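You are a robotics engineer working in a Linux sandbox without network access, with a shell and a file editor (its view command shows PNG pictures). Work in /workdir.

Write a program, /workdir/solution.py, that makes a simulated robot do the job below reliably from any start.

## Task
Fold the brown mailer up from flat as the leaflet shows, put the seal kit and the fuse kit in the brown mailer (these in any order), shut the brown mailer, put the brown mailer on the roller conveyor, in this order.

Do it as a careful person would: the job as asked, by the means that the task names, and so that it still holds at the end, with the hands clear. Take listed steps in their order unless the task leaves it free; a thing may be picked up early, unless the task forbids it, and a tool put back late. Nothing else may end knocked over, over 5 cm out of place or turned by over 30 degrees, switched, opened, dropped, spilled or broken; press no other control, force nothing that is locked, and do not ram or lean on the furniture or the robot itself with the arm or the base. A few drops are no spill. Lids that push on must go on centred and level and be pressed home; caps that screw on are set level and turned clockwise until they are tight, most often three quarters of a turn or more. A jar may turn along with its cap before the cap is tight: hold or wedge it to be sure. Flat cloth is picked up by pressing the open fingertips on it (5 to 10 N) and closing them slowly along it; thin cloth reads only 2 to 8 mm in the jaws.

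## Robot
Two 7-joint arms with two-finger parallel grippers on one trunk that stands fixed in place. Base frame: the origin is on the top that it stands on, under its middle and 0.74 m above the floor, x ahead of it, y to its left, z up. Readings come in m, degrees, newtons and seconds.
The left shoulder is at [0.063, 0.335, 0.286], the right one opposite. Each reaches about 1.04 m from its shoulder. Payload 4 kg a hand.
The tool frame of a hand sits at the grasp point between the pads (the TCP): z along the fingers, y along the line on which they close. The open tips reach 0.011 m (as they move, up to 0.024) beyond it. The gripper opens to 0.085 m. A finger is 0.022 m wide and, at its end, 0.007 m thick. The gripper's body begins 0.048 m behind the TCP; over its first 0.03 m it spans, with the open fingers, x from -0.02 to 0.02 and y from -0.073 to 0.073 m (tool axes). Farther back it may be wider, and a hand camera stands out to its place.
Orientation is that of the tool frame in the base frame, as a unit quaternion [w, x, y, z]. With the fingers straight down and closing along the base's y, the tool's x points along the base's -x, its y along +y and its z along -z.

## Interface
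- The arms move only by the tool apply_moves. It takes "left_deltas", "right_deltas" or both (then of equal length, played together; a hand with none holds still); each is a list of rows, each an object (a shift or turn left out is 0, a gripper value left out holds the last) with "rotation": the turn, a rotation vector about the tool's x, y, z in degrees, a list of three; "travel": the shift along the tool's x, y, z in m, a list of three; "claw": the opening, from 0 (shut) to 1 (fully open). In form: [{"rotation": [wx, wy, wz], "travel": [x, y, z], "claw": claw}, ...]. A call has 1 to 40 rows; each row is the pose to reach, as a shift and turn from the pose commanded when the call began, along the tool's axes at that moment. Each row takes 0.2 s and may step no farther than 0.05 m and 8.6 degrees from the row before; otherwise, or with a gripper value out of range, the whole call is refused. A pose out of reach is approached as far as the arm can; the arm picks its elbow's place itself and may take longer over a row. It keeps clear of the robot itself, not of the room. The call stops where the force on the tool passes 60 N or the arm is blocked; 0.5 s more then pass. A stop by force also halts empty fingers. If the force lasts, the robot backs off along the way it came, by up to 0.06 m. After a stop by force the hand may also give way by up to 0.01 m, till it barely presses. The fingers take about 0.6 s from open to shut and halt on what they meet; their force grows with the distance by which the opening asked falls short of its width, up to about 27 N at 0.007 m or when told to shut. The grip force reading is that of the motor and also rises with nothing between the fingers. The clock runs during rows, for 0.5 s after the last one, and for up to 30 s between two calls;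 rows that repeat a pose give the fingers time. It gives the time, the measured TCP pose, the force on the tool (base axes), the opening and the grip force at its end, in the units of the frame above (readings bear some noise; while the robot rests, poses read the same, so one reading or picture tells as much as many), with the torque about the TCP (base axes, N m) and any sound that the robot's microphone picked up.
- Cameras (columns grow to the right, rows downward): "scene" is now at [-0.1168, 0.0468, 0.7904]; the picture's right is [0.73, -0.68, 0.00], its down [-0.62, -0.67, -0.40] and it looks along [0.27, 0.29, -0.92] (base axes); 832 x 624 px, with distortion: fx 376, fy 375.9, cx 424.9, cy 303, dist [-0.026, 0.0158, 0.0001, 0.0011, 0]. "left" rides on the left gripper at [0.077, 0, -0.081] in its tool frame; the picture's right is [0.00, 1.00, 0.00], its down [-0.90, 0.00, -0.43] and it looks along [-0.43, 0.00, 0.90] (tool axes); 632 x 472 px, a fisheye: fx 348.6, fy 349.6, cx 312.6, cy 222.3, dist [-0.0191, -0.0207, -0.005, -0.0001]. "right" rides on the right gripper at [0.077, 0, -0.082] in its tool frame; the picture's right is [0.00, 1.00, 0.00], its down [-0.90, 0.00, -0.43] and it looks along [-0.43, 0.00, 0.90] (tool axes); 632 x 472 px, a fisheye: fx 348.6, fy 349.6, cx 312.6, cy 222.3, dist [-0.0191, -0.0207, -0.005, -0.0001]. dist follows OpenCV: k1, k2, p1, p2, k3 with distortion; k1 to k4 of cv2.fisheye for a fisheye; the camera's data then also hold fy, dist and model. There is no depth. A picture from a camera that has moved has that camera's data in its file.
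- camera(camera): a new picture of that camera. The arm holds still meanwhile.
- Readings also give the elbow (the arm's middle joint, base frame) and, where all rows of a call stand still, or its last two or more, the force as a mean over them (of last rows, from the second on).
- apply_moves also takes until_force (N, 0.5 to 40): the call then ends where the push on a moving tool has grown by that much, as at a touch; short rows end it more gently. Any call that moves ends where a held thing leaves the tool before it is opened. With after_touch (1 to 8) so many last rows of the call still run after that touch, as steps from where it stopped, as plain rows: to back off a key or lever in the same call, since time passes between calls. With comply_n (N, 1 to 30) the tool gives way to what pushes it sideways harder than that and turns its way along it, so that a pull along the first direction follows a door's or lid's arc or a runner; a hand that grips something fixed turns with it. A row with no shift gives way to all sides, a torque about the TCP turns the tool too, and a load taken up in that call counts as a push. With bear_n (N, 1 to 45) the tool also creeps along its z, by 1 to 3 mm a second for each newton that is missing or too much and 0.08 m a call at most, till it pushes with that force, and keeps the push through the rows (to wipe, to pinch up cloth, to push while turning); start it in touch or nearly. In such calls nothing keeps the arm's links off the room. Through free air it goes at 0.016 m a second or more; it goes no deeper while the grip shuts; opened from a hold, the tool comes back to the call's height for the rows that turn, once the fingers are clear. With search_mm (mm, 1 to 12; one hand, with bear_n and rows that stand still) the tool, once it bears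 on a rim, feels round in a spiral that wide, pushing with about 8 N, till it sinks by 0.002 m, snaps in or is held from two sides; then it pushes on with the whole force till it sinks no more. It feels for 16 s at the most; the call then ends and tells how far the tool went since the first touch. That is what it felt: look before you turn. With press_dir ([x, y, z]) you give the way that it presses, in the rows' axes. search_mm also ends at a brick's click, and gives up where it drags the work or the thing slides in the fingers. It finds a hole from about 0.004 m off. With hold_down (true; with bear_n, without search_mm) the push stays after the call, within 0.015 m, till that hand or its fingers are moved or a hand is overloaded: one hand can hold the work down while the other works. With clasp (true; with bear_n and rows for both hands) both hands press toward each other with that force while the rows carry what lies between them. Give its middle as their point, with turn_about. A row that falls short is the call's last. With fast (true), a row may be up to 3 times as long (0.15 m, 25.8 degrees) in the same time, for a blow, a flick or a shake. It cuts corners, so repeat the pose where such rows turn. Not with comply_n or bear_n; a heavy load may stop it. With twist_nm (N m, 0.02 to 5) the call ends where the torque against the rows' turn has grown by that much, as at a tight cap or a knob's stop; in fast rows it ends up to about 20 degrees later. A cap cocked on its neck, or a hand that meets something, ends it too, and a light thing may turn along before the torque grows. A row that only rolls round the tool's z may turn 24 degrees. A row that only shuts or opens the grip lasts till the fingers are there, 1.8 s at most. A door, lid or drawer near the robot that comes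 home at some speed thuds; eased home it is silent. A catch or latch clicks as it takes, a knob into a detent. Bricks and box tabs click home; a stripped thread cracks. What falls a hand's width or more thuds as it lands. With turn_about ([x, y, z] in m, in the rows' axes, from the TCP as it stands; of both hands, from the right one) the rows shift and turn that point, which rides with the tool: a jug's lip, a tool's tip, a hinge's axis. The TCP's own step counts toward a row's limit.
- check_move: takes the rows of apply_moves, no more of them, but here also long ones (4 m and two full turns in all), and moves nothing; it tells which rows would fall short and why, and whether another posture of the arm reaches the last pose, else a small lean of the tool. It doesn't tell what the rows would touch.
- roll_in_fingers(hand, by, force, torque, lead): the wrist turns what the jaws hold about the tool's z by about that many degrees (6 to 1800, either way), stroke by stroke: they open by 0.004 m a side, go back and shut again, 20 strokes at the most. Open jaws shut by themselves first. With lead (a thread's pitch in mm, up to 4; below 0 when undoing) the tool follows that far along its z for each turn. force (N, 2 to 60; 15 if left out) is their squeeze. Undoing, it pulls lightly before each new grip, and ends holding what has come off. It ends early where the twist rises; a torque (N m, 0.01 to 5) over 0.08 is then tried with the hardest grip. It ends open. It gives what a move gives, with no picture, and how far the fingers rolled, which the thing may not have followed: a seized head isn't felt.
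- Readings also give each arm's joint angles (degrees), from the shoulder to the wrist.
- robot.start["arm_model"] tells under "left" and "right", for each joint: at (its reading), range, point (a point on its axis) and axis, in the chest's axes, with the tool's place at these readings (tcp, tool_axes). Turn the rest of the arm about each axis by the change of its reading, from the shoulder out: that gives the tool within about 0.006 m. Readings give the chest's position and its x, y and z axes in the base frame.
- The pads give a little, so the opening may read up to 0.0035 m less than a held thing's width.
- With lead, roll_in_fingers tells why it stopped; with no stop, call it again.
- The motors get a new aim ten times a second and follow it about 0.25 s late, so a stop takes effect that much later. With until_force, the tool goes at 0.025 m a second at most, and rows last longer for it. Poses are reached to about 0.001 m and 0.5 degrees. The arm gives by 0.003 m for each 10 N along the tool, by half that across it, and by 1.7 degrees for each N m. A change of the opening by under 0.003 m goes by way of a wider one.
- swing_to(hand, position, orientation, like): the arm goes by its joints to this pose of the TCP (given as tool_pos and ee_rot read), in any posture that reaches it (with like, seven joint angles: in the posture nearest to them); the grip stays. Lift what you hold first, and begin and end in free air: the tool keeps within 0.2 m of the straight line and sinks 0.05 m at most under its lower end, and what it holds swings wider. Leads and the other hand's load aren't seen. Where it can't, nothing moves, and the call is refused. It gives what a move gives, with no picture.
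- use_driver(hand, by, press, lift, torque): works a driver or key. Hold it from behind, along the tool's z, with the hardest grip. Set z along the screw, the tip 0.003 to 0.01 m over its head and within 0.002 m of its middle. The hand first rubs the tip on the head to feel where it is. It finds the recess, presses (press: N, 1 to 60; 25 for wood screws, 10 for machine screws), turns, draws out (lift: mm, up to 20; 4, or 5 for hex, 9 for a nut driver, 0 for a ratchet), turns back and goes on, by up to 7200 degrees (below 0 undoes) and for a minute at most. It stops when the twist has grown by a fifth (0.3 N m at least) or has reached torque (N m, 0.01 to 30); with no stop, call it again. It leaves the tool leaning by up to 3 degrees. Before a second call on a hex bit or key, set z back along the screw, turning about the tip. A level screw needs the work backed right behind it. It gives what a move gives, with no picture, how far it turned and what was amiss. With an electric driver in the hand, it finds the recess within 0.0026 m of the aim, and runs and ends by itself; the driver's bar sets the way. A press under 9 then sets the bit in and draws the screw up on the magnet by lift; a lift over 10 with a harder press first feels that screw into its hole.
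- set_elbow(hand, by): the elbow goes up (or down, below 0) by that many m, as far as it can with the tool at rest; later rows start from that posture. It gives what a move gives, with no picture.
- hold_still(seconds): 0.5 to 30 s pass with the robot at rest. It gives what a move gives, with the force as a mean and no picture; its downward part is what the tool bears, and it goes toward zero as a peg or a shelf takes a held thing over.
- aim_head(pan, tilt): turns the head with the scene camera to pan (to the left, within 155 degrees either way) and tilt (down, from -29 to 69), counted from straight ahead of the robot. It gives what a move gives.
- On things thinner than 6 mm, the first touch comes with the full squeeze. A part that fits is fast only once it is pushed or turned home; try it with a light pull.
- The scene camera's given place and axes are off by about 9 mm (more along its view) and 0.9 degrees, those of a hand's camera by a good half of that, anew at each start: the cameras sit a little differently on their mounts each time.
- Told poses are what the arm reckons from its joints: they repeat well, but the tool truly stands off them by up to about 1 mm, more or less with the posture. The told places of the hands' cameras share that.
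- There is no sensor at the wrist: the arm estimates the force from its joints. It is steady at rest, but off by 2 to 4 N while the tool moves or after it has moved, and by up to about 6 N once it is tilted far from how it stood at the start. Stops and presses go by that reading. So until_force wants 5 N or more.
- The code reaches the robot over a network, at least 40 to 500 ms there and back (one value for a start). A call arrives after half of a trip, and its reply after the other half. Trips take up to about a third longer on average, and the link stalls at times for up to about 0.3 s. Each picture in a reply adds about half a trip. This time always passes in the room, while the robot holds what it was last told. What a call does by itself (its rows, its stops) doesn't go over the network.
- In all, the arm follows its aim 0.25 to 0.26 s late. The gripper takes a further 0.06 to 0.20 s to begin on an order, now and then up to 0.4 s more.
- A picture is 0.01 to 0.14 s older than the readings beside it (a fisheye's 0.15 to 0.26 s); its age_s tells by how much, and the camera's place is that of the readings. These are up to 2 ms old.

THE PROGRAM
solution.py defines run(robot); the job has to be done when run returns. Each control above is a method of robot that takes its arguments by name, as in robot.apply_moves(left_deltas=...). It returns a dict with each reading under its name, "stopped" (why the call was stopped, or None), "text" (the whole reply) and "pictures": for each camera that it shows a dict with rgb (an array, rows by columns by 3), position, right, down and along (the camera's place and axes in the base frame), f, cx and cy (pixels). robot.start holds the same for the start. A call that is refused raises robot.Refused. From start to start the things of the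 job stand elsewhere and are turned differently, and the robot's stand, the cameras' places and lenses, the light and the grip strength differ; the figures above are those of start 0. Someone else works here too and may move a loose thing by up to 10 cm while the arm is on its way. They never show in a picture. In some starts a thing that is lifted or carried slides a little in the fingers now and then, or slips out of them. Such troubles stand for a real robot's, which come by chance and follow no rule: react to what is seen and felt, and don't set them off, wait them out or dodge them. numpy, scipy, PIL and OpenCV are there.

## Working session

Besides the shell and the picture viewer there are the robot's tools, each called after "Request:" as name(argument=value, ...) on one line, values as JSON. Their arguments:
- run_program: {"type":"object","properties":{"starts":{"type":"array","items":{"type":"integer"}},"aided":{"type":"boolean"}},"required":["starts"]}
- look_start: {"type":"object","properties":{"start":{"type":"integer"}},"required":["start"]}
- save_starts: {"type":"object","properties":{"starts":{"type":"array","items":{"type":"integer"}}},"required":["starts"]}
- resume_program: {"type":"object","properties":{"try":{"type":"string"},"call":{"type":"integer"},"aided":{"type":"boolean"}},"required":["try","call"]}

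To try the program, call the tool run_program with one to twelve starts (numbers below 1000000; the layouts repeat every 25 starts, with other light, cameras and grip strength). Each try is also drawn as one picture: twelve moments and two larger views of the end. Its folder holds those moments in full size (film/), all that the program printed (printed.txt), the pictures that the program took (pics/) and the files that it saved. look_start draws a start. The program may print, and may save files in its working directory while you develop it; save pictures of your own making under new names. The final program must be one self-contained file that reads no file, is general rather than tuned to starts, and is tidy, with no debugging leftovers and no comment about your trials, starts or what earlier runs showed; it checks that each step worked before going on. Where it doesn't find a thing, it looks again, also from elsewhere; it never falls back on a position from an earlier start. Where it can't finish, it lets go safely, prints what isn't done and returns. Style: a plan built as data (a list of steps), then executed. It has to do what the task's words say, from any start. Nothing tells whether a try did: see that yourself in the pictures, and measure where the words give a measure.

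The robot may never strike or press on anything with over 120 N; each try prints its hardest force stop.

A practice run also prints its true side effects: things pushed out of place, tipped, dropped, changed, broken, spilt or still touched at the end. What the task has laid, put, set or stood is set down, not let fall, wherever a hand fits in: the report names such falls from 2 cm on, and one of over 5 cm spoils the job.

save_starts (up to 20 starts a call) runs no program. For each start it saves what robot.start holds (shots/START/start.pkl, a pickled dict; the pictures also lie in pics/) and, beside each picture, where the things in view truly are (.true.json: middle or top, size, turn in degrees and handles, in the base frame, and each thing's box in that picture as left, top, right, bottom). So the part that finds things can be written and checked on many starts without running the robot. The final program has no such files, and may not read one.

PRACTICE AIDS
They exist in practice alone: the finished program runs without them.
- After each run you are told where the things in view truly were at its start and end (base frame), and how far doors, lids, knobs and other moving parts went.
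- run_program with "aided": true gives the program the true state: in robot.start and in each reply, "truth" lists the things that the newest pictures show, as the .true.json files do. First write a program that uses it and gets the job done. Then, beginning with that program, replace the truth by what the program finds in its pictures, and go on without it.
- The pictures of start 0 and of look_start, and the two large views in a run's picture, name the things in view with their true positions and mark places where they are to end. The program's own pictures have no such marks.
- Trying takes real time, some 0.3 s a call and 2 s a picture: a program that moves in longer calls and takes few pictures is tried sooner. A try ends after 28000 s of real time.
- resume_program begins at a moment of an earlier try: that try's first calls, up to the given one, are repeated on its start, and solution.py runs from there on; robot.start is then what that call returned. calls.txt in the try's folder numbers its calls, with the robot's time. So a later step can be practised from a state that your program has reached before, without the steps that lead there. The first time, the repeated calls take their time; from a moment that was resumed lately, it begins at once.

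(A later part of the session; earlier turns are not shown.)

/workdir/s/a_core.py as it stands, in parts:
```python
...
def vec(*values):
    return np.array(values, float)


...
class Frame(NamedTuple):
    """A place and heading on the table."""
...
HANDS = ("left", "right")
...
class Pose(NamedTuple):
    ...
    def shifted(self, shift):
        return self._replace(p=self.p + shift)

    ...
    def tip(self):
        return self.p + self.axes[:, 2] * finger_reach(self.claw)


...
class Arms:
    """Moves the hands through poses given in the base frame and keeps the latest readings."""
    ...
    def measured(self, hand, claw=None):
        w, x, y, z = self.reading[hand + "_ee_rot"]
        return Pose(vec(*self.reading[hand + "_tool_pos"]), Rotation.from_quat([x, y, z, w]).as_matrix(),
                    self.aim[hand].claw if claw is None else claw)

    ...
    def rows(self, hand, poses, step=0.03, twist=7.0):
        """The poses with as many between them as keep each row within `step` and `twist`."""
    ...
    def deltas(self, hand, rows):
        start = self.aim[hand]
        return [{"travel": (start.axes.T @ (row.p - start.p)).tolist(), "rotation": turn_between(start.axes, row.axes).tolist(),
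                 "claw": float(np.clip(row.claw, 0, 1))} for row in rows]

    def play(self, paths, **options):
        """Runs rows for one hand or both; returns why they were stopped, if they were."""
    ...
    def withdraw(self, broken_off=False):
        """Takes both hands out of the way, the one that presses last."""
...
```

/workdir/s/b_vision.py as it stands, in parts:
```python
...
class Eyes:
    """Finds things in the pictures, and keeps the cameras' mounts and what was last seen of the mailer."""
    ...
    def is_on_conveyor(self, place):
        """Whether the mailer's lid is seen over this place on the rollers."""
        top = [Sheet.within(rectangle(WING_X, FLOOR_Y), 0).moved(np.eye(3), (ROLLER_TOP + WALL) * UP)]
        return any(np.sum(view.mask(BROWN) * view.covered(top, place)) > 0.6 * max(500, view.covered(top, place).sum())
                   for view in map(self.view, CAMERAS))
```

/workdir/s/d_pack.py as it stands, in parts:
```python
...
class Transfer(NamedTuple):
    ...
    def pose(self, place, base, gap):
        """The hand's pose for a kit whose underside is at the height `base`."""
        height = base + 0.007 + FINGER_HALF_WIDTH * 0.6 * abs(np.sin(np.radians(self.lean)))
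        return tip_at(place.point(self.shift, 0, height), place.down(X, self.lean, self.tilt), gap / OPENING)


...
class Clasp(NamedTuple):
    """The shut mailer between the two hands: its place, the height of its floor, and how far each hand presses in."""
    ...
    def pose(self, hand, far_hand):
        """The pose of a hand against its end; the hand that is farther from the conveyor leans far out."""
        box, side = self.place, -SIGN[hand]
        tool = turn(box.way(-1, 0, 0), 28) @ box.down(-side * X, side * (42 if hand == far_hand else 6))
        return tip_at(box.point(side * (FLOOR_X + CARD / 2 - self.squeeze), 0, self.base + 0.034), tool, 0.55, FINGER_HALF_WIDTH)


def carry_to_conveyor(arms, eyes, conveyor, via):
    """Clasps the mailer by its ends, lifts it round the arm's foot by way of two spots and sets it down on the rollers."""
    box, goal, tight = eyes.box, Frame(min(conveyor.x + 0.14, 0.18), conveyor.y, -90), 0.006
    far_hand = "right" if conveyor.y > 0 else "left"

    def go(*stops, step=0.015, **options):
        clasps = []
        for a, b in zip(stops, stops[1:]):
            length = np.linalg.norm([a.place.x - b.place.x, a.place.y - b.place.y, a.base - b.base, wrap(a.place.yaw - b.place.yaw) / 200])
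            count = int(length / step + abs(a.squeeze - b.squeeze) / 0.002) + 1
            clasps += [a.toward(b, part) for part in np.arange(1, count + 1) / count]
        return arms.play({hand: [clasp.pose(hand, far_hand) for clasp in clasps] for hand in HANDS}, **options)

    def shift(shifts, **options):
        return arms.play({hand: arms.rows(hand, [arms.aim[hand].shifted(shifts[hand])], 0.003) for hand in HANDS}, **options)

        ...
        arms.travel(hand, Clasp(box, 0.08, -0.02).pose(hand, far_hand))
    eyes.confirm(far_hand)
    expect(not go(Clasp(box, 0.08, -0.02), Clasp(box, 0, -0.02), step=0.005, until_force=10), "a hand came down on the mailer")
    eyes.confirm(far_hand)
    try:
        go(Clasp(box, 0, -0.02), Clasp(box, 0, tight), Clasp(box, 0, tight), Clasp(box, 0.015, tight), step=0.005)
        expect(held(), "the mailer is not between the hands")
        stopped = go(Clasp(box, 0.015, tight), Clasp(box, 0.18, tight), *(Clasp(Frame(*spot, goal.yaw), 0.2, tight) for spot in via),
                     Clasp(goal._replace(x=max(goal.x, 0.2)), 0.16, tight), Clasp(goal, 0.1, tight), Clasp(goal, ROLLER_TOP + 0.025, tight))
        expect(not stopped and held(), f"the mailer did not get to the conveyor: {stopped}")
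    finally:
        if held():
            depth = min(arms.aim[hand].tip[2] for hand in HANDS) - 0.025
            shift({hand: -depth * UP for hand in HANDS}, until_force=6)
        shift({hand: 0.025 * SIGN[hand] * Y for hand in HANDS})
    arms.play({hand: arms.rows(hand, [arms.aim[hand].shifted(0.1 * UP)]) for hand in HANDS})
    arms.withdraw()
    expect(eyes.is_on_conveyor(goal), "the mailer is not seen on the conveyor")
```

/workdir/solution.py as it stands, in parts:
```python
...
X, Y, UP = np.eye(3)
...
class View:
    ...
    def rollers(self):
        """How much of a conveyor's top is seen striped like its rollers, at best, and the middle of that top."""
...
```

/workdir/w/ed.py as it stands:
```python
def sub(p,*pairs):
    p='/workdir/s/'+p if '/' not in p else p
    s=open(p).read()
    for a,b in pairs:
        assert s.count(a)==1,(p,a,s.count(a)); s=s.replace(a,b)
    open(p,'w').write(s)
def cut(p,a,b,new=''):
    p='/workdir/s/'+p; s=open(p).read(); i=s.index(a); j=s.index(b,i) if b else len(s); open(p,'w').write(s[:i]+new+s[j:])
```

Request:
resume_program(try="051_start5320", call=683)

```text
start 5320: the program ran to its end; ended at 1496 s after 6 calls; force stops 0; side effects: none; picture: runs/052_start5320/film.png
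truly, at the start (base frame, m): brown mailer middle [0.114, 0.156, 0.002], turned 112.0 degrees; seal kit middle [0.174, -0.165, 0.009], turned -53.0 degrees; brown mailer inside top [0.11, 0.154, 0.003], turned 112.0 degrees; fuse kit middle [0.012, -0.108, 0.009], turned -163.0 degrees; roller conveyor top [-0.015, 0.575, 0.05], turned 90.0 degrees; brown mailer left front ear middle [0.231, 0.086, 0.002], turned to -0.0 degrees (shut 90.0, open 0.0); brown mailer left inner wall middle [0.183, -0.014, 0.002], turned to 0.0 degrees (shut 90.0, open 0.0); brown mailer left wall top middle [0.171, 0.016, 0.002], turned to 0.0 degrees (shut 90.0, open 0.0); first dispatch roller middle [0.187, 0.575, 0.038], turned to 0.0 degrees (shut 0.0, open 360.0); brown mailer left outer wall middle [0.159, 0.047, 0.002], turned to -0.0 degrees (shut 90.0, open 0.0); second dispatch roller middle [0.156, 0.575, 0.038], turned to 0.0 degrees (shut 0.0, open 360.0); brown mailer front wall middle [0.191, 0.187, 0.002], turned to 0.0 degrees (shut 90.0, open 0.0); third dispatch roller middle [0.125, 0.575, 0.038], turned to 0.0 degrees (shut 0.0, open 360.0); brown mailer left back ear middle [0.079, 0.024, 0.002], turned to 0.0 degrees (shut 90.0, open 0.0)
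truly, at the end (base frame, m): brown mailer middle [0.119, 0.576, 0.052], turned -90.0 degrees; brown mailer inside top [0.123, 0.576, 0.053], turned -90.0 degrees; roller conveyor top [-0.015, 0.575, 0.05], turned 90.0 degrees; brown mailer right outer wall middle [0.12, 0.488, 0.081], turned to 89.5 degrees (shut 90.0, open 0.0); brown mailer right wall top middle [0.12, 0.491, 0.11], turned to 93.4 degrees (shut 90.0, open 0.0); brown mailer right inner wall middle [0.12, 0.495, 0.081], turned to 85.9 degrees (shut 90.0, open 0.0); brown mailer right lid wing middle [0.12, 0.501, 0.087], turned to 96.4 degrees (shut 90.0, open 0.0); brown mailer right front ear middle [0.088, 0.491, 0.08], turned to 89.5 degrees (shut 90.0, open 0.0); brown mailer lid middle [0.119, 0.576, 0.109], turned to 90.7 degrees (shut 90.0, open 0.0); brown mailer back wall middle [0.172, 0.576, 0.081], turned to 91.3 degrees (shut 90.0, open 0.0); third dispatch roller middle [0.125, 0.575, 0.038], turned to 1.6 degrees (shut 0.0, open 360.0); brown mailer tuck flap middle [0.068, 0.576, 0.081], turned to 88.8 degrees (shut 90.0, open 0.0); brown mailer front wall middle [0.064, 0.576, 0.081], turned to 88.0 degrees (shut 90.0, open 0.0); fourth dispatch roller middle [0.094, 0.575, 0.038], turned to -3.9 degrees (shut 0.0, open 360.0); second dispatch roller middle [0.156, 0.575, 0.038], turned to 0.9 degrees (shut 0.0, open 360.0); fifth dispatch roller middle [0.063, 0.575, 0.038], turned to -0.8 degrees (shut 0.0, open 360.0)
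truly, parts that move: brown mailer left front ear turns from 90 (shut) to 0 (open) degrees: -0 at the start, -54.1 to 151.8 on the way, 89.5 at the end; brown mailer left inner wall turns from 90 (shut) to 0 (open) degrees: 0 at the start, 0 to 109 on the way, 87.7 at the end; brown mailer left wall top turns from 90 (shut) to 0 (open) degrees: 0 at the start, -0.1 to 93.4 on the way, 91.7 at the end; first dispatch roller turns from 0 (shut) to 360 (open) degrees: 0 at the start, 0 to 0 on the way, 0 at the end; brown mailer left outer wall turns from 90 (shut) to 0 (open) degrees: -0 at the start, -0 to 90.4 on the way, 89.5 at the end; second dispatch roller turns from 0 (shut) to 360 (open) degrees: 0 at the start, 0 to 0.9 on the way, 0.9 at the end; brown mailer front wall turns from 90 (shut) to 0 (open) degrees: 0 at the start, 0 to 153.5 on the way, 88 at the end; third dispatch roller turns from 0 (shut) to 360 (open) degrees: 0 at the start, 0 to 1.6 on the way, 1.6 at the end
start {'left': ([0.118, 0.702, 0.109], [-46.4, 35.8, 23.4, 103.4, 11.7, 59.3, 148.6]), 'right': ([0.117, 0.457, 0.082], [60.4, 61.2, -25.5, 73.2, -45.3, 19.9, 52.0])}
left at rest {'left': ([0.368, 0.474, 0.319], [-18.1, 4.0, 7.6, 96.1, -0.4, 79.9, 0.8]), 'right': ([0.117, 0.457, 0.082], [60.4, 61.2, -25.5, 73.2, -45.3, 19.9, 52.0])}
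overhead [0.272 0.301 0.3  ]
old way right hand would fall short: row 1, 2, 3, 4, 5, 6, 7 (row 1: the arm would meet the robot's body; short by 0.044 m and 0.0 degrees; another posture of the arm reaches the last pose)
ahead first every row is in reach
the right hand did not get where it was sent time: 1496.0
left_tool_pos: [0.368, 0.4736, 0.3405]
left_ee_rot: [-0.001, 0.976, 0.216, -0.001]
left_force: [-1.0, 1.1, -0.8]
left_torque: [-0.04, -0.13, -0.06]
left_width: 0.0468
left_gripper_force: 0.1
left_joint angles: [-18.1, 4.0, 7.6, 96.2, -0.4, 79.9, 0.8]
left_elbow: [0.087, 0.3449, 0.7064]
right_tool_pos: [0.1244, 0.4425, 0.0965]
right_ee_rot: [-0.407, 0.701, 0.58, 0.086]
right_force: [3.
after old way {'left': ([0.368, 0.474, 0.319], [-18.1, 4.0, 7.6, 96.2, -0.4, 79.9, 0.8]), 'right': ([0.117, 0.457, 0.082], [60.4, 61.2, -25.5, 73.2, -45.3, 19.9, 52.0])}
```

```bash
cd /workdir; cat s/a_core.py s/b_model.py s/b_vision.py s/c_fold.py s/d_pack.py s/e_plan.py > solution.py; cat >> solution.py <<'EOF'


def run(robot):
    arms = Arms(robot)
    def check(tag, poses, step=0.015):
        r = robot.check_move(right_deltas=arms.deltas("right", arms.rows("right", poses, step)))
        print(tag, r["text"][:110])
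    now = arms.aim["right"]
    for dx in (0.02, 0.04, 0.08):
        check(f"slant {dx}", [now.shifted(vec(dx, 0, 0.1))], 0.03)
    for x in (0.12, 0.11, 0.10, 0.09):
        def at(x, base, squeeze=0.006):
            return Clasp(Frame(x, 0.575, -90), base, squeeze).pose("right", "right")
        way_in = [now.shifted(0.08 * X), at(0.2, 0.16), at(x, 0.1), at(x, 0.05)]
        check(f"x {x} in", way_in, 0.02)
        out = at(x, 0.05).shifted(-0.025 * Y)
        check(f"x {x} in+out", way_in + [out, out.shifted(vec(0.2 - x, 0, 0.1))], 0.02)
    arms.play({hand: arms.rows(hand, [arms.aim[hand].shifted(vec(0.08, 0, 0.1))]) for hand in HANDS})
    print({h: arms.measured(h).tip.round(3).tolist() for h in HANDS})
    arms.withdraw()
    print({h: arms.measured(h).tip.round(3).tolist() for h in HANDS})
    import pickle
    eyes = Eyes(robot, arms)
    print(eyes.is_on_conveyor(Frame(0.119, 0.576, -90)))
EOF
```

```text
(no output)
```

Request:
resume_program(try="051_start5320", call=683)

```text
start 5320: the program crashed; ended at 1503 s after 18 calls; force stops 0; side effects: none; picture: runs/053_start5320/film.png
truly, at the start (base frame, m): brown mailer middle [0.114, 0.156, 0.002], turned 112.0 degrees; seal kit middle [0.174, -0.165, 0.009], turned -53.0 degrees; brown mailer inside top [0.11, 0.154, 0.003], turned 112.0 degrees; fuse kit middle [0.012, -0.108, 0.009], turned -163.0 degrees; roller conveyor top [-0.015, 0.575, 0.05], turned 90.0 degrees; brown mailer left front ear middle [0.231, 0.086, 0.002], turned to -0.0 degrees (shut 90.0, open 0.0); brown mailer left inner wall middle [0.183, -0.014, 0.002], turned to 0.0 degrees (shut 90.0, open 0.0); brown mailer left wall top middle [0.171, 0.016, 0.002], turned to 0.0 degrees (shut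 90.0, open 0.0); first dispatch roller middle [0.187, 0.575, 0.038], turned to 0.0 degrees (shut 0.0, open 360.0); brown mailer left outer wall middle [0.159, 0.047, 0.002], turned to -0.0 degrees (shut 90.0, open 0.0); second dispatch roller middle [0.156, 0.575, 0.038], turned to 0.0 degrees (shut 0.0, open 360.0); brown mailer front wall middle [0.191, 0.187, 0.002], turned to 0.0 degrees (shut 90.0, open 0.0); third dispatch roller middle [0.125, 0.575, 0.038], turned to 0.0 degrees (shut 0.0, open 360.0); brown mailer left back ear middle [0.079, 0.024, 0.002], turned to 0.0 degrees (shut 90.0, open 0.0)
truly, at the end (base frame, m): brown mailer inside top [0.123, 0.576, 0.053], turned -90.0 degrees; roller conveyor top [-0.015, 0.575, 0.05], turned 90.0 degrees; brown mailer right wall top middle [0.12, 0.491, 0.11], turned to 93.4 degrees (shut 90.0, open 0.0); brown mailer back wall middle [0.172, 0.576, 0.081], turned to 91.3 degrees (shut 90.0, open 0.0); brown mailer lid middle [0.119, 0.576, 0.109], turned to 90.7 degrees (shut 90.0, open 0.0); brown mailer right outer wall middle [0.12, 0.488, 0.081], turned to 89.5 degrees (shut 90.0, open 0.0); first dispatch roller middle [0.187, 0.575, 0.038], turned to 0.0 degrees (shut 0.0, open 360.0); second dispatch roller middle [0.156, 0.575, 0.038], turned to 0.9 degrees (shut 0.0, open 360.0); brown mailer left wall top middle [0.119, 0.661, 0.11], turned to 91.7 degrees (shut 90.0, open 0.0); brown mailer left lid wing middle [0.119, 0.651, 0.087], turned to 96.4 degrees (shut 90.0, open 0.0); third dispatch roller middle [0.125, 0.575, 0.038], turned to 1.6 degrees (shut 0.0, open 360.0); brown mailer left inner wall middle [0.119, 0.657, 0.081], turned to 87.7 degrees (shut 90.0, open 0.0); brown mailer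 left outer wall middle [0.119, 0.665, 0.081], turned to 89.5 degrees (shut 90.0, open 0.0); brown mailer tuck flap middle [0.068, 0.576, 0.081], turned to 88.8 degrees (shut 90.0, open 0.0); brown mailer front wall middle [0.064, 0.576, 0.081], turned to 88.0 degrees (shut 90.0, open 0.0); fourth dispatch roller middle [0.094, 0.575, 0.038], turned to -3.9 degrees (shut 0.0, open 360.0)
truly, parts that move: brown mailer left front ear turns from 90 (shut) to 0 (open) degrees: -0 at the start, -0 to -0 on the way, -0 at the end; brown mailer left inner wall turns from 90 (shut) to 0 (open) degrees: 0 at the start, 0 to 87.7 on the way, 87.7 at the end; brown mailer left wall top turns from 90 (shut) to 0 (open) degrees: 0 at the start, 0 to 91.7 on the way, 91.7 at the end; first dispatch roller turns from 0 (shut) to 360 (open) degrees: 0 at the start, 0 to 0 on the way, 0 at the end; brown mailer left outer wall turns from 90 (shut) to 0 (open) degrees: -0 at the start, -0 to 89.5 on the way, 89.5 at the end; second dispatch roller turns from 0 (shut) to 360 (open) degrees: 0 at the start, 0 to 0.9 on the way, 0.9 at the end; brown mailer front wall turns from 90 (shut) to 0 (open) degrees: 0 at the start, 0 to 88 on the way, 88 at the end; third dispatch roller turns from 0 (shut) to 360 (open) degrees: 0 at the start, 0 to 1.6 on the way, 1.6 at the end
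slant 0.02 every row is in reach
slant 0.04 every row is in reach
slant 0.08 every row is in reach
x 0.12 in every row is in reach
x 0.12 in+out every row is in reach
x 0.11 in every row is in reach
x 0.11 in+out right hand would fall short: row 21 (row 21: the arm would meet the robot's body; short by 0.01 m and 0.0 degr
x 0.1 in right hand would fall short: row 17, 18, 19 (row 17: the arm would meet the robot's body; short by 0.018 m and
x 0.1 in+out right hand would fall short: row 17, 18, 19, 20, 21, 22 (row 17: the arm would meet the robot's body; short by
x 0.09 in right hand would fall short: row 17, 18, 19, 20 (row 17: the arm would meet the robot's body; short by 0.015 m
x 0.09 in+out right hand would fall short: row 17, 18, 19, 20, 21, 22, 23 (row 17: the arm would meet the robot's body; shor
{'left': [0.199, 0.702, 0.208], 'right': [0.197, 0.457, 0.183]}
{'left': [0.368, 0.474, 0.318], 'right': [0.367, -0.474, 0.319]}
Traceback (most recent call last):
  File "solution.py", line 1579, in run
    eyes = Eyes(robot, arms)
  File "solution.py", line 642, in __init__
    pictures = {camera: robot.start["pictures"][camera]["rgb"] for camera in CAMERAS}
                        ~~~~~~~~~~~~~~~~~~~~~~~^^^^^^^^
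KeyError: 'scene'
```

```bash
cd /workdir; cat > w/e1.py <<'EOF'
from ed import sub
sub('d_pack.py',
('''    """Clasps the mailer by its ends, lifts it round the arm's foot by way of two spots and sets it down on the rollers."""
    box, goal, tight = eyes.box, Frame(min(conveyor.x + 0.14, 0.18), conveyor.y, -90), 0.006
    far_hand = "right" if conveyor.y > 0 else "left"
''','''    """Clasps the mailer by its ends, lifts it round the arm's foot by way of two spots and sets it down on the rollers.

    The hands come down and go up again on a slant, which keeps the far one clear of the other arm's column.
    """
    box, goal, tight = eyes.box, Frame(np.clip(conveyor.x + 0.14, 0.13, 0.18), conveyor.y, -90), 0.006
    far_hand, ahead = "right" if conveyor.y > 0 else "left", goal._replace(x=0.2)
'''),
("Clasp(goal._replace(x=max(goal.x, 0.2)), 0.16, tight)","Clasp(ahead, 0.16, tight)"),
("[arms.aim[hand].shifted(0.1 * UP)]) for hand in HANDS})","[arms.aim[hand].shifted(vec(ahead.x - goal.x, 0, 0.1))]) for hand in HANDS})"))
EOF
cd w; python3 e1.py; cd ..; sh w/mk final; diff old/solution_final3.py solution.py; cd w; timeout 550 python3 mock.py 99 20 2 0 2>&1 | grep -A3 -E "^start|conveyor" | cut -c1-200
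```

```text
1386,1388c1386,1391
<     """Clasps the mailer by its ends, lifts it round the arm's foot by way of two spots and sets it down on the rollers."""
<     box, goal, tight = eyes.box, Frame(min(conveyor.x + 0.14, 0.18), conveyor.y, -90), 0.006
<     far_hand = "right" if conveyor.y > 0 else "left"
---
>     """Clasps the mailer by its ends, lifts it round the arm's foot by way of two spots and sets it down on the rollers.
> 
>     The hands come down and go up again on a slant, which keeps the far one clear of the other arm's column.
>     """
>     box, goal, tight = eyes.box, Frame(np.clip(conveyor.x + 0.14, 0.13, 0.18), conveyor.y, -90), 0.006
>     far_hand, ahead = "right" if conveyor.y > 0 else "left", goal._replace(x=0.2)
1415c1418
<                      Clasp(goal._replace(x=max(goal.x, 0.2)), 0.16, tight), Clasp(goal, 0.1, tight), Clasp(goal, ROLLER_TOP + 0.025, tight))
---
>                      Clasp(ahead, 0.16, tight), Clasp(goal, 0.1, tight), Clasp(goal, ROLLER_TOP + 0.025, tight))
1422c1425
<     arms.play({hand: arms.rows(hand, [arms.aim[hand].shifted(0.1 * UP)]) for hand in HANDS})
---
>     arms.play({hand: arms.rows(hand, [arms.aim[hand].shifted(vec(ahead.x - goal.x, 0, 0.1))]) for hand in HANDS})
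start 20
  put the fuse kit aside t=  77 l.kit=12 l.post=7
  raise the front wall   t= 157 arms=11
    slide -46            t= 186 M.post=9
--
         r.J4 ['carry_to_conveyor:272', 'go:259'] [ 0.197 -0.118  0.07 ]
start 2
  put the seal kit aside t=  67 r.post=19
     turned [ 4.00e-02  3.00e-02 -1.01e+02] [ 5.0e-03  9.9e-02 -2.5e+01]
  turn the blank         t= 130 r.leaf=20
--
start 0
  put the fuse kit aside t=  78 l.kit=12 l.post=20
  raise the front wall   t= 156 arms=11
    slide -46            t= 183 M.post=9
--
         r.J4 ['carry_to_conveyor:272', 'go:259'] [ 0.197 -0.118  0.07 ]
```

```bash
cd /workdir; cp solution.py old/solution_final4.py; rm -rf old/s_final4; cp -r s old/s_final4; tail -5 solution.py
```

```text
            persist(arms, plan[0].says, lambda again: perform(arms, eyes, plan[0], again))
            plan.pop(0)
        print("The mailer is folded, packed, shut and on the conveyor.")
    except (Trouble, robot.Refused) as trouble:
        print(f"Stopped: {trouble}. Not done: {'; '.join(step.says for step in plan) or 'the whole job'}.")
```

Request:
run_program(starts=[7020,7045,7070,7002,7003,7019,7027,7024,7000,7016,7023,7011])

```text
start 7020: the program ran to its end; ended at 1469 s after 669 calls; force stops 0; side effects: none; picture: runs/054_start7020/film.png
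truly, at the start (base frame, m): brown mailer middle [0.114, 0.156, 0.002], turned 112.0 degrees; seal kit middle [0.174, -0.165, 0.009], turned -53.0 degrees; brown mailer inside top [0.11, 0.154, 0.003], turned 112.0 degrees; fuse kit middle [0.012, -0.108, 0.009], turned -163.0 degrees; roller conveyor top [-0.015, 0.575, 0.05], turned 90.0 degrees; first dispatch roller middle [0.187, 0.575, 0.038], turned to 0.0 degrees (shut 0.0, open 360.0); brown mailer left front ear middle [0.231, 0.087, 0.002], turned to -0.0 degrees (shut 90.0, open 0.0); second dispatch roller middle [0.156, 0.575, 0.038], turned to 0.0 degrees (shut 0.0, open 360.0); third dispatch roller middle [0.125, 0.575, 0.038], turned to 0.0 degrees (shut 0.0, open 360.0); brown mailer front wall middle [0.191, 0.187, 0.002], turned to 0.0 degrees (shut 90.0, open 0.0); brown mailer left inner wall middle [0.183, -0.014, 0.002], turned to 0.0 degrees (shut 90.0, open 0.0); brown mailer left wall top middle [0.171, 0.016, 0.002], turned to 0.0 degrees (shut 90.0, open 0.0); brown mailer left outer wall middle [0.159, 0.047, 0.002], turned to -0.0 degrees (shut 90.0, open 0.0); fourth dispatch roller middle [0.094, 0.575, 0.038], turned to 0.0 degrees (shut 0.0, open 360.0); fifth dispatch roller middle [0.063, 0.575, 0.038], turned to 0.0 degrees (shut 0.0, open 360.0)
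truly, at the end (base frame, m): roller conveyor top [-0.015, 0.575, 0.05], turned 90.0 degrees; brown mailer right wall top middle [0.131, 0.49, 0.11], turned to 92.9 degrees (shut 90.0, open 0.0); brown mailer back wall middle [0.185, 0.575, 0.081], turned to 91.3 degrees (shut 90.0, open 0.0); brown mailer lid middle [0.132, 0.575, 0.109], turned to 90.2 degrees (shut 90.0, open 0.0); brown mailer right outer wall middle [0.131, 0.487, 0.081], turned to 89.5 degrees (shut 90.0, open 0.0); first dispatch roller middle [0.187, 0.575, 0.038], turned to -6.1 degrees (shut 0.0, open 360.0); brown mailer left wall top middle [0.133, 0.661, 0.11], turned to 91.8 degrees (shut 90.0, open 0.0); second dispatch roller middle [0.156, 0.575, 0.038], turned to -9.9 degrees (shut 0.0, open 360.0); brown mailer left inner wall middle [0.133, 0.657, 0.081], turned to 87.5 degrees (shut 90.0, open 0.0); brown mailer left outer wall middle [0.133, 0.664, 0.081], turned to 89.5 degrees (shut 90.0, open 0.0); brown mailer tuck flap middle [0.08, 0.576, 0.082], turned to 89.4 degrees (shut 90.0, open 0.0); third dispatch roller middle [0.125, 0.575, 0.038], turned to -3.1 degrees (shut 0.0, open 360.0); brown mailer front wall middle [0.077, 0.576, 0.081], turned to 87.9 degrees (shut 90.0, open 0.0); fourth dispatch roller middle [0.094, 0.575, 0.038], turned to 0.9 degrees (shut 0.0, open 360.0); fifth dispatch roller middle [0.063, 0.575, 0.038], turned to 0.0 degrees (shut 0.0, open 360.0)
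truly, parts that move: first dispatch roller turns from 0 (shut) to 360 (open) degrees: 0 at the start, -6.1 to 0 on the way, -6.1 at the end; brown mailer left front ear turns from 90 (shut) to 0 (open) degrees: -0 at the start, -49.9 to 151.4 on the way, 89.4 at the end; second dispatch roller turns from 0 (shut) to 360 (open) degrees: 0 at the start, -10.2 to 0 on the way, -9.9 at the end; third dispatch roller turns from 0 (shut) to 360 (open) degrees: 0 at the start, -3.3 to 0 on the way, -3.1 at the end; brown mailer front wall turns from 90 (shut) to 0 (open) degrees: 0 at the start, 0 to 152.3 on the way, 87.9 at the end; brown mailer left inner wall turns from 90 (shut) to 0 (open) degrees: 0 at the start, 0 to 109.7 on the way, 87.5 at the end; brown mailer left wall top turns from 90 (shut) to 0 (open) degrees: 0 at the start, 0 to 93.3 on the way, 91.8 at the end; brown mailer left outer wall turns from 90 (shut) to 0 (open) degrees: -0 at the start, -0 to 90.4 on the way, 89.5 at the end
The mailer is folded, packed, shut and on the conveyor.

start 7045: the program ran to its end; ended at 1554 s after 649 calls; force stops 0; side effects: none; picture: runs/054_start7045/film.png
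truly, at the start (base frame, m): brown mailer middle [0.114, 0.156, 0.002], turned 112.0 degrees; seal kit middle [0.174, -0.165, 0.009], turned -53.0 degrees; brown mailer inside top [0.11, 0.154, 0.003], turned 112.0 degrees; fuse kit middle [0.012, -0.108, 0.009], turned -163.0 degrees; roller conveyor top [-0.015, 0.575, 0.05], turned 90.0 degrees; brown mailer left front ear middle [0.231, 0.087, 0.002], turned to -0.0 degrees (shut 90.0, open 0.0); first dispatch roller middle [0.187, 0.575, 0.038], turned to 0.0 degrees (shut 0.0, open 360.0); brown mailer left inner wall middle [0.183, -0.014, 0.002], turned to 0.0 degrees (shut 90.0, open 0.0); brown mailer left wall top middle [0.171, 0.016, 0.002], turned to 0.0 degrees (shut 90.0, open 0.0); brown mailer left outer wall middle [0.159, 0.047, 0.002], turned to -0.0 degrees (shut 90.0, open 0.0); second dispatch roller middle [0.156, 0.575, 0.038], turned to 0.0 degrees (shut 0.0, open 360.0); brown mailer front wall middle [0.191, 0.187, 0.002], turned to 0.0 degrees (shut 90.0, open 0.0); third dispatch roller middle [0.125, 0.575, 0.038], turned to 0.0 degrees (shut 0.0, open 360.0); fourth dispatch roller middle [0.094, 0.575, 0.038], turned to 0.0 degrees (shut 0.0, open 360.0); brown mailer left back ear middle [0.079, 0.024, 0.002], turned to 0.0 degrees (shut 90.0, open 0.0); brown mailer right front ear middle [0.149, 0.288, 0.002], turned to -0.0 degrees (shut 90.0, open 0.0)
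truly, at the end (base frame, m): roller conveyor top [-0.015, 0.575, 0.05], turned 90.0 degrees; first dispatch roller middle [0.187, 0.575, 0.038], turned to 0.0 degrees (shut 0.0, open 360.0); second dispatch roller middle [0.156, 0.575, 0.038], turned to 0.0 degrees (shut 0.0, open 360.0); third dispatch roller middle [0.125, 0.575, 0.038], turned to 0.0 degrees (shut 0.0, open 360.0); fourth dispatch roller middle [0.094, 0.575, 0.038], turned to 0.0 degrees (shut 0.0, open 360.0); fifth dispatch roller middle [0.063, 0.575, 0.038], turned to 0.0 degrees (shut 0.0, open 360.0)
truly, parts that move: brown mailer left front ear turns from 90 (shut) to 0 (open) degrees: -0 at the start, -56.3 to 151.9 on the way, 89.5 at the end; first dispatch roller turns from 0 (shut) to 360 (open) degrees: 0 at the start, 0 to 0 on the way, 0 at the end; brown mailer left inner wall turns from 90 (shut) to 0 (open) degrees: 0 at the start, 0 to 110.5 on the way, 86.2 at the end; brown mailer left wall top turns from 90 (shut) to 0 (open) degrees: 0 at the start, 0 to 95.8 on the way, 93.1 at the end; brown mailer left outer wall turns from 90 (shut) to 0 (open) degrees: -0 at the start, -0 to 90.2 on the way, 89.5 at the end; second dispatch roller turns from 0 (shut) to 360 (open) degrees: 0 at the start, 0 to 0 on the way, 0 at the end; brown mailer front wall turns from 90 (shut) to 0 (open) degrees: 0 at the start, 0 to 154.2 on the way, 87.5 at the end; third dispatch roller turns from 0 (shut) to 360 (open) degrees: 0 at the start, 0 to 0 on the way, 0 at the end
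Could not put the mailer on the conveyor: the mailer is out of reach.
Could not put the mailer on the conveyor: the mailer is out of reach.
Could not put the mailer on the conveyor: the mailer is out of reach.
Could not put the mailer on the conveyor: the mailer is out of reach.
Stopped: could not put the mailer on the conveyor. Not done: put the mailer on the conveyor.

start 7070: the program ran to its end; ended at 1536 s after 693 calls; force stops 0; side effects: none; picture: runs/054_start7070/film.png
truly, at the start (base frame, m): brown mailer middle [0.114, 0.156, 0.002], turned 112.0 degrees; seal kit middle [0.174, -0.165, 0.009], turned -53.0 degrees; brown mailer inside top [0.11, 0.154, 0.003], turned 112.0 degrees; fuse kit middle [0.012, -0.108, 0.009], turned -163.0 degrees; roller conveyor top [-0.015, 0.575, 0.05], turned 90.0 degrees; brown mailer left front ear middle [0.231, 0.087, 0.002], turned to -0.0 degrees (shut 90.0, open 0.0); brown mailer left inner wall middle [0.183, -0.014, 0.002], turned to 0.0 degrees (shut 90.0, open 0.0); brown mailer left wall top middle [0.171, 0.016, 0.002], turned to 0.0 degrees (shut 90.0, open 0.0); brown mailer left outer wall middle [0.159, 0.047, 0.002], turned to -0.0 degrees (shut 90.0, open 0.0); brown mailer front wall middle [0.191, 0.187, 0.002], turned to 0.0 degrees (shut 90.0, open 0.0); first dispatch roller middle [0.187, 0.575, 0.038], turned to 0.0 degrees (shut 0.0, open 360.0); second dispatch roller middle [0.156, 0.575, 0.038], turned to 0.0 degrees (shut 0.0, open 360.0); brown mailer left back ear middle [0.079, 0.024, 0.002], turned to 0.0 degrees (shut 90.0, open 0.0); brown mailer right front ear middle [0.149, 0.288, 0.002], turned to -0.0 degrees (shut 90.0, open 0.0); third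 dispatch roller middle [0.125, 0.575, 0.038], turned to 0.0 degrees (shut 0.0, open 360.0); brown mailer back wall middle [0.037, 0.124, 0.002], turned to -0.0 degrees (shut 90.0, open 0.0)
truly, at the end (base frame, m): roller conveyor top [-0.015, 0.575, 0.05], turned 90.0 degrees; brown mailer right wall top middle [0.129, 0.489, 0.11], turned to 93.4 degrees (shut 90.0, open 0.0); brown mailer back wall middle [0.183, 0.574, 0.081], turned to 91.3 degrees (shut 90.0, open 0.0); brown mailer lid middle [0.13, 0.575, 0.11], turned to 89.5 degrees (shut 90.0, open 0.0); brown mailer right outer wall middle [0.129, 0.486, 0.081], turned to 89.5 degrees (shut 90.0, open 0.0); first dispatch roller middle [0.187, 0.575, 0.038], turned to 0.0 degrees (shut 0.0, open 360.0); brown mailer left wall top middle [0.13, 0.66, 0.11], turned to 92.9 degrees (shut 90.0, open 0.0); second dispatch roller middle [0.156, 0.575, 0.038], turned to -7.3 degrees (shut 0.0, open 360.0); brown mailer left inner wall middle [0.13, 0.656, 0.081], turned to 86.3 degrees (shut 90.0, open 0.0); brown mailer left outer wall middle [0.13, 0.663, 0.081], turned to 89.6 degrees (shut 90.0, open 0.0); brown mailer tuck flap middle [0.078, 0.575, 0.083], turned to 89.9 degrees (shut 90.0, open 0.0); third dispatch roller middle [0.125, 0.575, 0.038], turned to -6.5 degrees (shut 0.0, open 360.0); brown mailer front wall middle [0.074, 0.575, 0.081], turned to 87.4 degrees (shut 90.0, open 0.0); fourth dispatch roller middle [0.094, 0.575, 0.038], turned to -1.2 degrees (shut 0.0, open 360.0); fifth dispatch roller middle [0.063, 0.575, 0.038], turned to 0.0 degrees (shut 0.0, open 360.0)
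truly, parts that move: brown mailer left front ear turns from 90 (shut) to 0 (open) degrees: -0 at the start, -52.6 to 148.5 on the way, 89.5 at the end; brown mailer left inner wall turns from 90 (shut) to 0 (open) degrees: 0 at the start, 0 to 100.6 on the way, 86.3 at the end; brown mailer left wall top turns from 90 (shut) to 0 (open) degrees: 0 at the start, 0 to 95.9 on the way, 92.9 at the end; brown mailer left outer wall turns from 90 (shut) to 0 (open) degrees: -0 at the start, -0 to 90.4 on the way, 89.6 at the end; brown mailer front wall turns from 90 (shut) to 0 (open) degrees: 0 at the start, 0 to 153.1 on the way, 87.4 at the end; first dispatch roller turns from 0 (shut) to 360 (open) degrees: 0 at the start, 0 to 0 on the way, 0 at the end; second dispatch roller turns from 0 (shut) to 360 (open) degrees: 0 at the start, -7.3 to 0 on the way, -7.3 at the end; brown mailer left back ear turns from 90 (shut) to 0 (open) degrees: 0 at the start, -72 to 155.2 on the way, 89.4 at the end
Could not put the fuse kit in the mailer: the fuse kit is not between the fingers.
The mailer is folded, packed, shut and on the conveyor.

start 7002: the program ran to its end; ended at 2055 s after 840 calls; force stops 0; side effects: none; picture: runs/054_start7002/film.png
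truly, at the start (base frame, m): brown mailer middle [0.007, -0.169, 0.002], turned -101.0 degrees; seal kit middle [0.086, 0.112, 0.009], turned -26.0 degrees; brown mailer inside top [0.011, -0.169, 0.003], turned -101.0 degrees; fuse kit middle [0.235, 0.134, 0.009], turned -106.0 degrees; roller conveyor top [0.165, -0.575, 0.05], turned -90.0 degrees; leaflet middle [0.442, -0.133, 0.133], turned -93.0 degrees; fourteenth dispatch roller middle [0.366, -0.575, 0.038], turned to 0.0 degrees (shut 0.0, open 360.0); thirteenth dispatch roller middle [0.335, -0.575, 0.038], turned to 0.0 degrees (shut 0.0, open 360.0); twelfth dispatch roller middle [0.304, -0.575, 0.038], turned to 0.0 degrees (shut 0.0, open 360.0); eleventh dispatch roller middle [0.273, -0.575, 0.038], turned to 0.0 degrees (shut 0.0, open 360.0); tenth dispatch roller middle [0.242, -0.575, 0.038], turned to 0.0 degrees (shut 0.0, open 360.0); ninth dispatch roller middle [0.211, -0.575, 0.038], turned to 0.0 degrees (shut 0.0, open 360.0); eighth dispatch roller middle [0.18, -0.575, 0.038], turned to 0.0 degrees (shut 0.0, open 360.0); seventh dispatch roller middle [0.149, -0.575, 0.038], turned to 0.0 degrees (shut 0.0, open 360.0); sixth dispatch roller middle [0.118, -0.575, 0.038], turned to 0.0 degrees (shut 0.0, open 360.0); fifth dispatch roller middle [0.087, -0.575, 0.038], turned to 0.0 degrees (shut 0.0, open 360.0)
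truly, at the end (base frame, m): brown mailer left wall top middle [0.181, -0.49, 0.11], turned to 93.0 degrees (shut 90.0, open 0.0); brown mailer back wall middle [0.234, -0.575, 0.081], turned to 91.3 degrees (shut 90.0, open 0.0); brown mailer lid middle [0.181, -0.575, 0.109], turned to 90.8 degrees (shut 90.0, open 0.0); brown mailer left lid wing middle [0.181, -0.5, 0.087], turned to 94.4 degrees (shut 90.0, open 0.0); fourteenth dispatch roller middle [0.366, -0.575, 0.038], turned to 0.0 degrees (shut 0.0, open 360.0); brown mailer left outer wall middle [0.181, -0.486, 0.081], turned to 89.5 degrees (shut 90.0, open 0.0); thirteenth dispatch roller middle [0.335, -0.575, 0.038], turned to 0.0 degrees (shut 0.0, open 360.0); twelfth dispatch roller middle [0.304, -0.575, 0.038], turned to 0.0 degrees (shut 0.0, open 360.0); eleventh dispatch roller middle [0.273, -0.575, 0.038], turned to 0.0 degrees (shut 0.0, open 360.0); tenth dispatch roller middle [0.242, -0.575, 0.038], turned to 0.0 degrees (shut 0.0, open 360.0); brown mailer right wall top middle [0.18, -0.66, 0.11], turned to 91.3 degrees (shut 90.0, open 0.0); ninth dispatch roller middle [0.211, -0.575, 0.038], turned to 2.1 degrees (shut 0.0, open 360.0); brown mailer right inner wall middle [0.18, -0.656, 0.081], turned to 88.0 degrees (shut 90.0, open 0.0); brown mailer front wall middle [0.126, -0.575, 0.081], turned to 88.9 degrees (shut 90.0, open 0.0); eighth dispatch roller middle [0.18, -0.575, 0.038], turned to 5.3 degrees (shut 0.0, open 360.0); brown mailer right outer wall middle [0.18, -0.663, 0.081], turned to 89.5 degrees (shut 90.0, open 0.0)
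truly, parts that move: fourteenth dispatch roller turns from 0 (shut) to 360 (open) degrees: 0 at the start, 0 to 0 on the way, 0 at the end; thirteenth dispatch roller turns from 0 (shut) to 360 (open) degrees: 0 at the start, 0 to 0 on the way, 0 at the end; twelfth dispatch roller turns from 0 (shut) to 360 (open) degrees: 0 at the start, 0 to 0 on the way, 0 at the end; eleventh dispatch roller turns from 0 (shut) to 360 (open) degrees: 0 at the start, 0 to 0 on the way, 0 at the end; tenth dispatch roller turns from 0 (shut) to 360 (open) degrees: 0 at the start, 0 to 0 on the way, 0 at the end; ninth dispatch roller turns from 0 (shut) to 360 (open) degrees: 0 at the start, 0 to 2.1 on the way, 2.1 at the end; eighth dispatch roller turns from 0 (shut) to 360 (open) degrees: 0 at the start, 0 to 5.3 on the way, 5.3 at the end; seventh dispatch roller turns from 0 (shut) to 360 (open) degrees: 0 at the start, 0 to 6.4 on the way, 6.4 at the end
Could not put the fuse kit in the mailer: the fuse kit is not between the fingers.
The mailer is folded, packed, shut and on the conveyor.

start 7003: the program ran to its end; ended at 1832 s after 836 calls; force stops 0; side effects: none; picture: runs/054_start7003/film.png
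truly, at the start (base frame, m): brown mailer middle [0.033, -0.165, 0.002], turned -100.0 degrees; seal kit middle [0.016, 0.155, 0.009], turned -8.0 degrees; brown mailer inside top [0.037, -0.166, 0.003], turned -100.0 degrees; fuse kit middle [0.182, 0.06, 0.009], turned -37.0 degrees; roller conveyor top [0.165, -0.575, 0.05], turned -90.0 degrees; fourteenth dispatch roller middle [0.366, -0.575, 0.038], turned to 0.0 degrees (shut 0.0, open 360.0); thirteenth dispatch roller middle [0.335, -0.575, 0.038], turned to 0.0 degrees (shut 0.0, open 360.0); twelfth dispatch roller middle [0.304, -0.575, 0.038], turned to 0.0 degrees (shut 0.0, open 360.0); eleventh dispatch roller middle [0.273, -0.575, 0.038], turned to 0.0 degrees (shut 0.0, open 360.0); tenth dispatch roller middle [0.242, -0.575, 0.038], turned to 0.0 degrees (shut 0.0, open 360.0); leaflet middle [0.468, -0.208, 0.133], turned -98.0 degrees; ninth dispatch roller middle [0.211, -0.575, 0.038], turned to 0.0 degrees (shut 0.0, open 360.0); eighth dispatch roller middle [0.18, -0.575, 0.038], turned to 0.0 degrees (shut 0.0, open 360.0); seventh dispatch roller middle [0.149, -0.575, 0.038], turned to 0.0 degrees (shut 0.0, open 360.0); brown mailer left lid wing middle [0.213, -0.097, 0.002], turned to 0.0 degrees (shut 90.0, open 0.0); brown mailer tuck flap middle [0.273, -0.208, 0.002], turned to -0.0 degrees (shut 90.0, open 0.0)
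truly, at the end (base frame, m): brown mailer left wall top middle [0.182, -0.49, 0.11], turned to 91.9 degrees (shut 90.0, open 0.0); brown mailer back wall middle [0.235, -0.575, 0.081], turned to 91.3 degrees (shut 90.0, open 0.0); brown mailer lid middle [0.182, -0.575, 0.109], turned to 90.6 degrees (shut 90.0, open 0.0); brown mailer left lid wing middle [0.183, -0.499, 0.087], turned to 94.0 degrees (shut 90.0, open 0.0); brown mailer left outer wall middle [0.182, -0.486, 0.081], turned to 89.5 degrees (shut 90.0, open 0.0); fourteenth dispatch roller middle [0.366, -0.575, 0.038], turned to 0.0 degrees (shut 0.0, open 360.0); thirteenth dispatch roller middle [0.335, -0.575, 0.038], turned to 0.0 degrees (shut 0.0, open 360.0); twelfth dispatch roller middle [0.304, -0.575, 0.038], turned to 0.0 degrees (shut 0.0, open 360.0); eleventh dispatch roller middle [0.273, -0.575, 0.038], turned to 0.0 degrees (shut 0.0, open 360.0); tenth dispatch roller middle [0.242, -0.575, 0.038], turned to 0.0 degrees (shut 0.0, open 360.0); brown mailer right wall top middle [0.182, -0.66, 0.111], turned to 90.7 degrees (shut 90.0, open 0.0); ninth dispatch roller middle [0.211, -0.575, 0.038], turned to 11.0 degrees (shut 0.0, open 360.0); brown mailer right inner wall middle [0.182, -0.656, 0.081], turned to 88.6 degrees (shut 90.0, open 0.0); brown mailer front wall middle [0.127, -0.575, 0.081], turned to 88.9 degrees (shut 90.0, open 0.0); eighth dispatch roller middle [0.18, -0.575, 0.038], turned to -0.3 degrees (shut 0.0, open 360.0); brown mailer right outer wall middle [0.182, -0.663, 0.081], turned to 89.5 degrees (shut 90.0, open 0.0)
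truly, parts that move: fourteenth dispatch roller turns from 0 (shut) to 360 (open) degrees: 0 at the start, 0 to 0 on the way, 0 at the end; thirteenth dispatch roller turns from 0 (shut) to 360 (open) degrees: 0 at the start, 0 to 0 on the way, 0 at the end; twelfth dispatch roller turns from 0 (shut) to 360 (open) degrees: 0 at the start, 0 to 0 on the way, 0 at the end; eleventh dispatch roller turns from 0 (shut) to 360 (open) degrees: 0 at the start, 0 to 0 on the way, 0 at the end; tenth dispatch roller turns from 0 (shut) to 360 (open) degrees: 0 at the start, 0 to 0 on the way, 0 at the end; ninth dispatch roller turns from 0 (shut) to 360 (open) degrees: 0 at the start, 0 to 11 on the way, 11 at the end; eighth dispatch roller turns from 0 (shut) to 360 (open) degrees: 0 at the start, -0.3 to 0 on the way, -0.3 at the end; seventh dispatch roller turns from 0 (shut) to 360 (open) degrees: 0 at the start, -0.4 to 0 on the way, -0.4 at the end
The mailer is folded, packed, shut and on the conveyor.

start 7019: the program ran to its end; ended at 1797 s after 804 calls; force stops 0; side effects: none; picture: runs/054_start7019/film.png
truly, at the start (base frame, m): brown mailer middle [0.049, -0.164, 0.002], turned -79.0 degrees; seal kit middle [-0.004, 0.151, 0.009], turned 118.0 degrees; brown mailer inside top [0.053, -0.163, 0.003], turned -79.0 degrees; fuse kit middle [0.161, 0.064, 0.009], turned 106.0 degrees; roller conveyor top [0.165, -0.575, 0.05], turned -90.0 degrees; fourteenth dispatch roller middle [0.366, -0.575, 0.038], turned to 0.0 degrees (shut 0.0, open 360.0); leaflet middle [0.475, -0.188, 0.133], turned -95.0 degrees; thirteenth dispatch roller middle [0.335, -0.575, 0.038], turned to 0.0 degrees (shut 0.0, open 360.0); twelfth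 dispatch roller middle [0.304, -0.575, 0.038], turned to 0.0 degrees (shut 0.0, open 360.0); eleventh dispatch roller middle [0.273, -0.575, 0.038], turned to 0.0 degrees (shut 0.0, open 360.0); tenth dispatch roller middle [0.242, -0.575, 0.038], turned to 0.0 degrees (shut 0.0, open 360.0); ninth dispatch roller middle [0.211, -0.575, 0.038], turned to 0.0 degrees (shut 0.0, open 360.0); eighth dispatch roller middle [0.18, -0.575, 0.038], turned to 0.0 degrees (shut 0.0, open 360.0); seventh dispatch roller middle [0.149, -0.575, 0.038], turned to 0.0 degrees (shut 0.0, open 360.0); brown mailer tuck flap middle [0.287, -0.116, 0.002], turned to -0.0 degrees (shut 90.0, open 0.0); sixth dispatch roller middle [0.118, -0.575, 0.038], turned to 0.0 degrees (shut 0.0, open 360.0)
truly, at the end (base frame, m): brown mailer left wall top middle [0.184, -0.489, 0.11], turned to 93.1 degrees (shut 90.0, open 0.0); brown mailer back wall middle [0.237, -0.574, 0.081], turned to 91.3 degrees (shut 90.0, open 0.0); brown mailer lid middle [0.183, -0.574, 0.11], turned to 89.7 degrees (shut 90.0, open 0.0); brown mailer left lid wing middle [0.184, -0.499, 0.088], turned to 94.4 degrees (shut 90.0, open 0.0); brown mailer left outer wall middle [0.184, -0.485, 0.081], turned to 89.5 degrees (shut 90.0, open 0.0); fourteenth dispatch roller middle [0.366, -0.575, 0.038], turned to 0.0 degrees (shut 0.0, open 360.0); thirteenth dispatch roller middle [0.335, -0.575, 0.038], turned to 0.0 degrees (shut 0.0, open 360.0); twelfth dispatch roller middle [0.304, -0.575, 0.038], turned to 0.0 degrees (shut 0.0, open 360.0); eleventh dispatch roller middle [0.273, -0.575, 0.038], turned to 0.0 degrees (shut 0.0, open 360.0); tenth dispatch roller middle [0.242, -0.575, 0.038], turned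 to 0.0 degrees (shut 0.0, open 360.0); brown mailer right wall top middle [0.183, -0.659, 0.11], turned to 92.4 degrees (shut 90.0, open 0.0); ninth dispatch roller middle [0.211, -0.575, 0.038], turned to 7.7 degrees (shut 0.0, open 360.0); brown mailer right inner wall middle [0.183, -0.655, 0.081], turned to 86.9 degrees (shut 90.0, open 0.0); brown mailer front wall middle [0.129, -0.574, 0.081], turned to 88.6 degrees (shut 90.0, open 0.0); brown mailer right outer wall middle [0.183, -0.663, 0.081], turned to 89.5 degrees (shut 90.0, open 0.0); eighth dispatch roller middle [0.18, -0.575, 0.038], turned to 2.4 degrees (shut 0.0, open 360.0)
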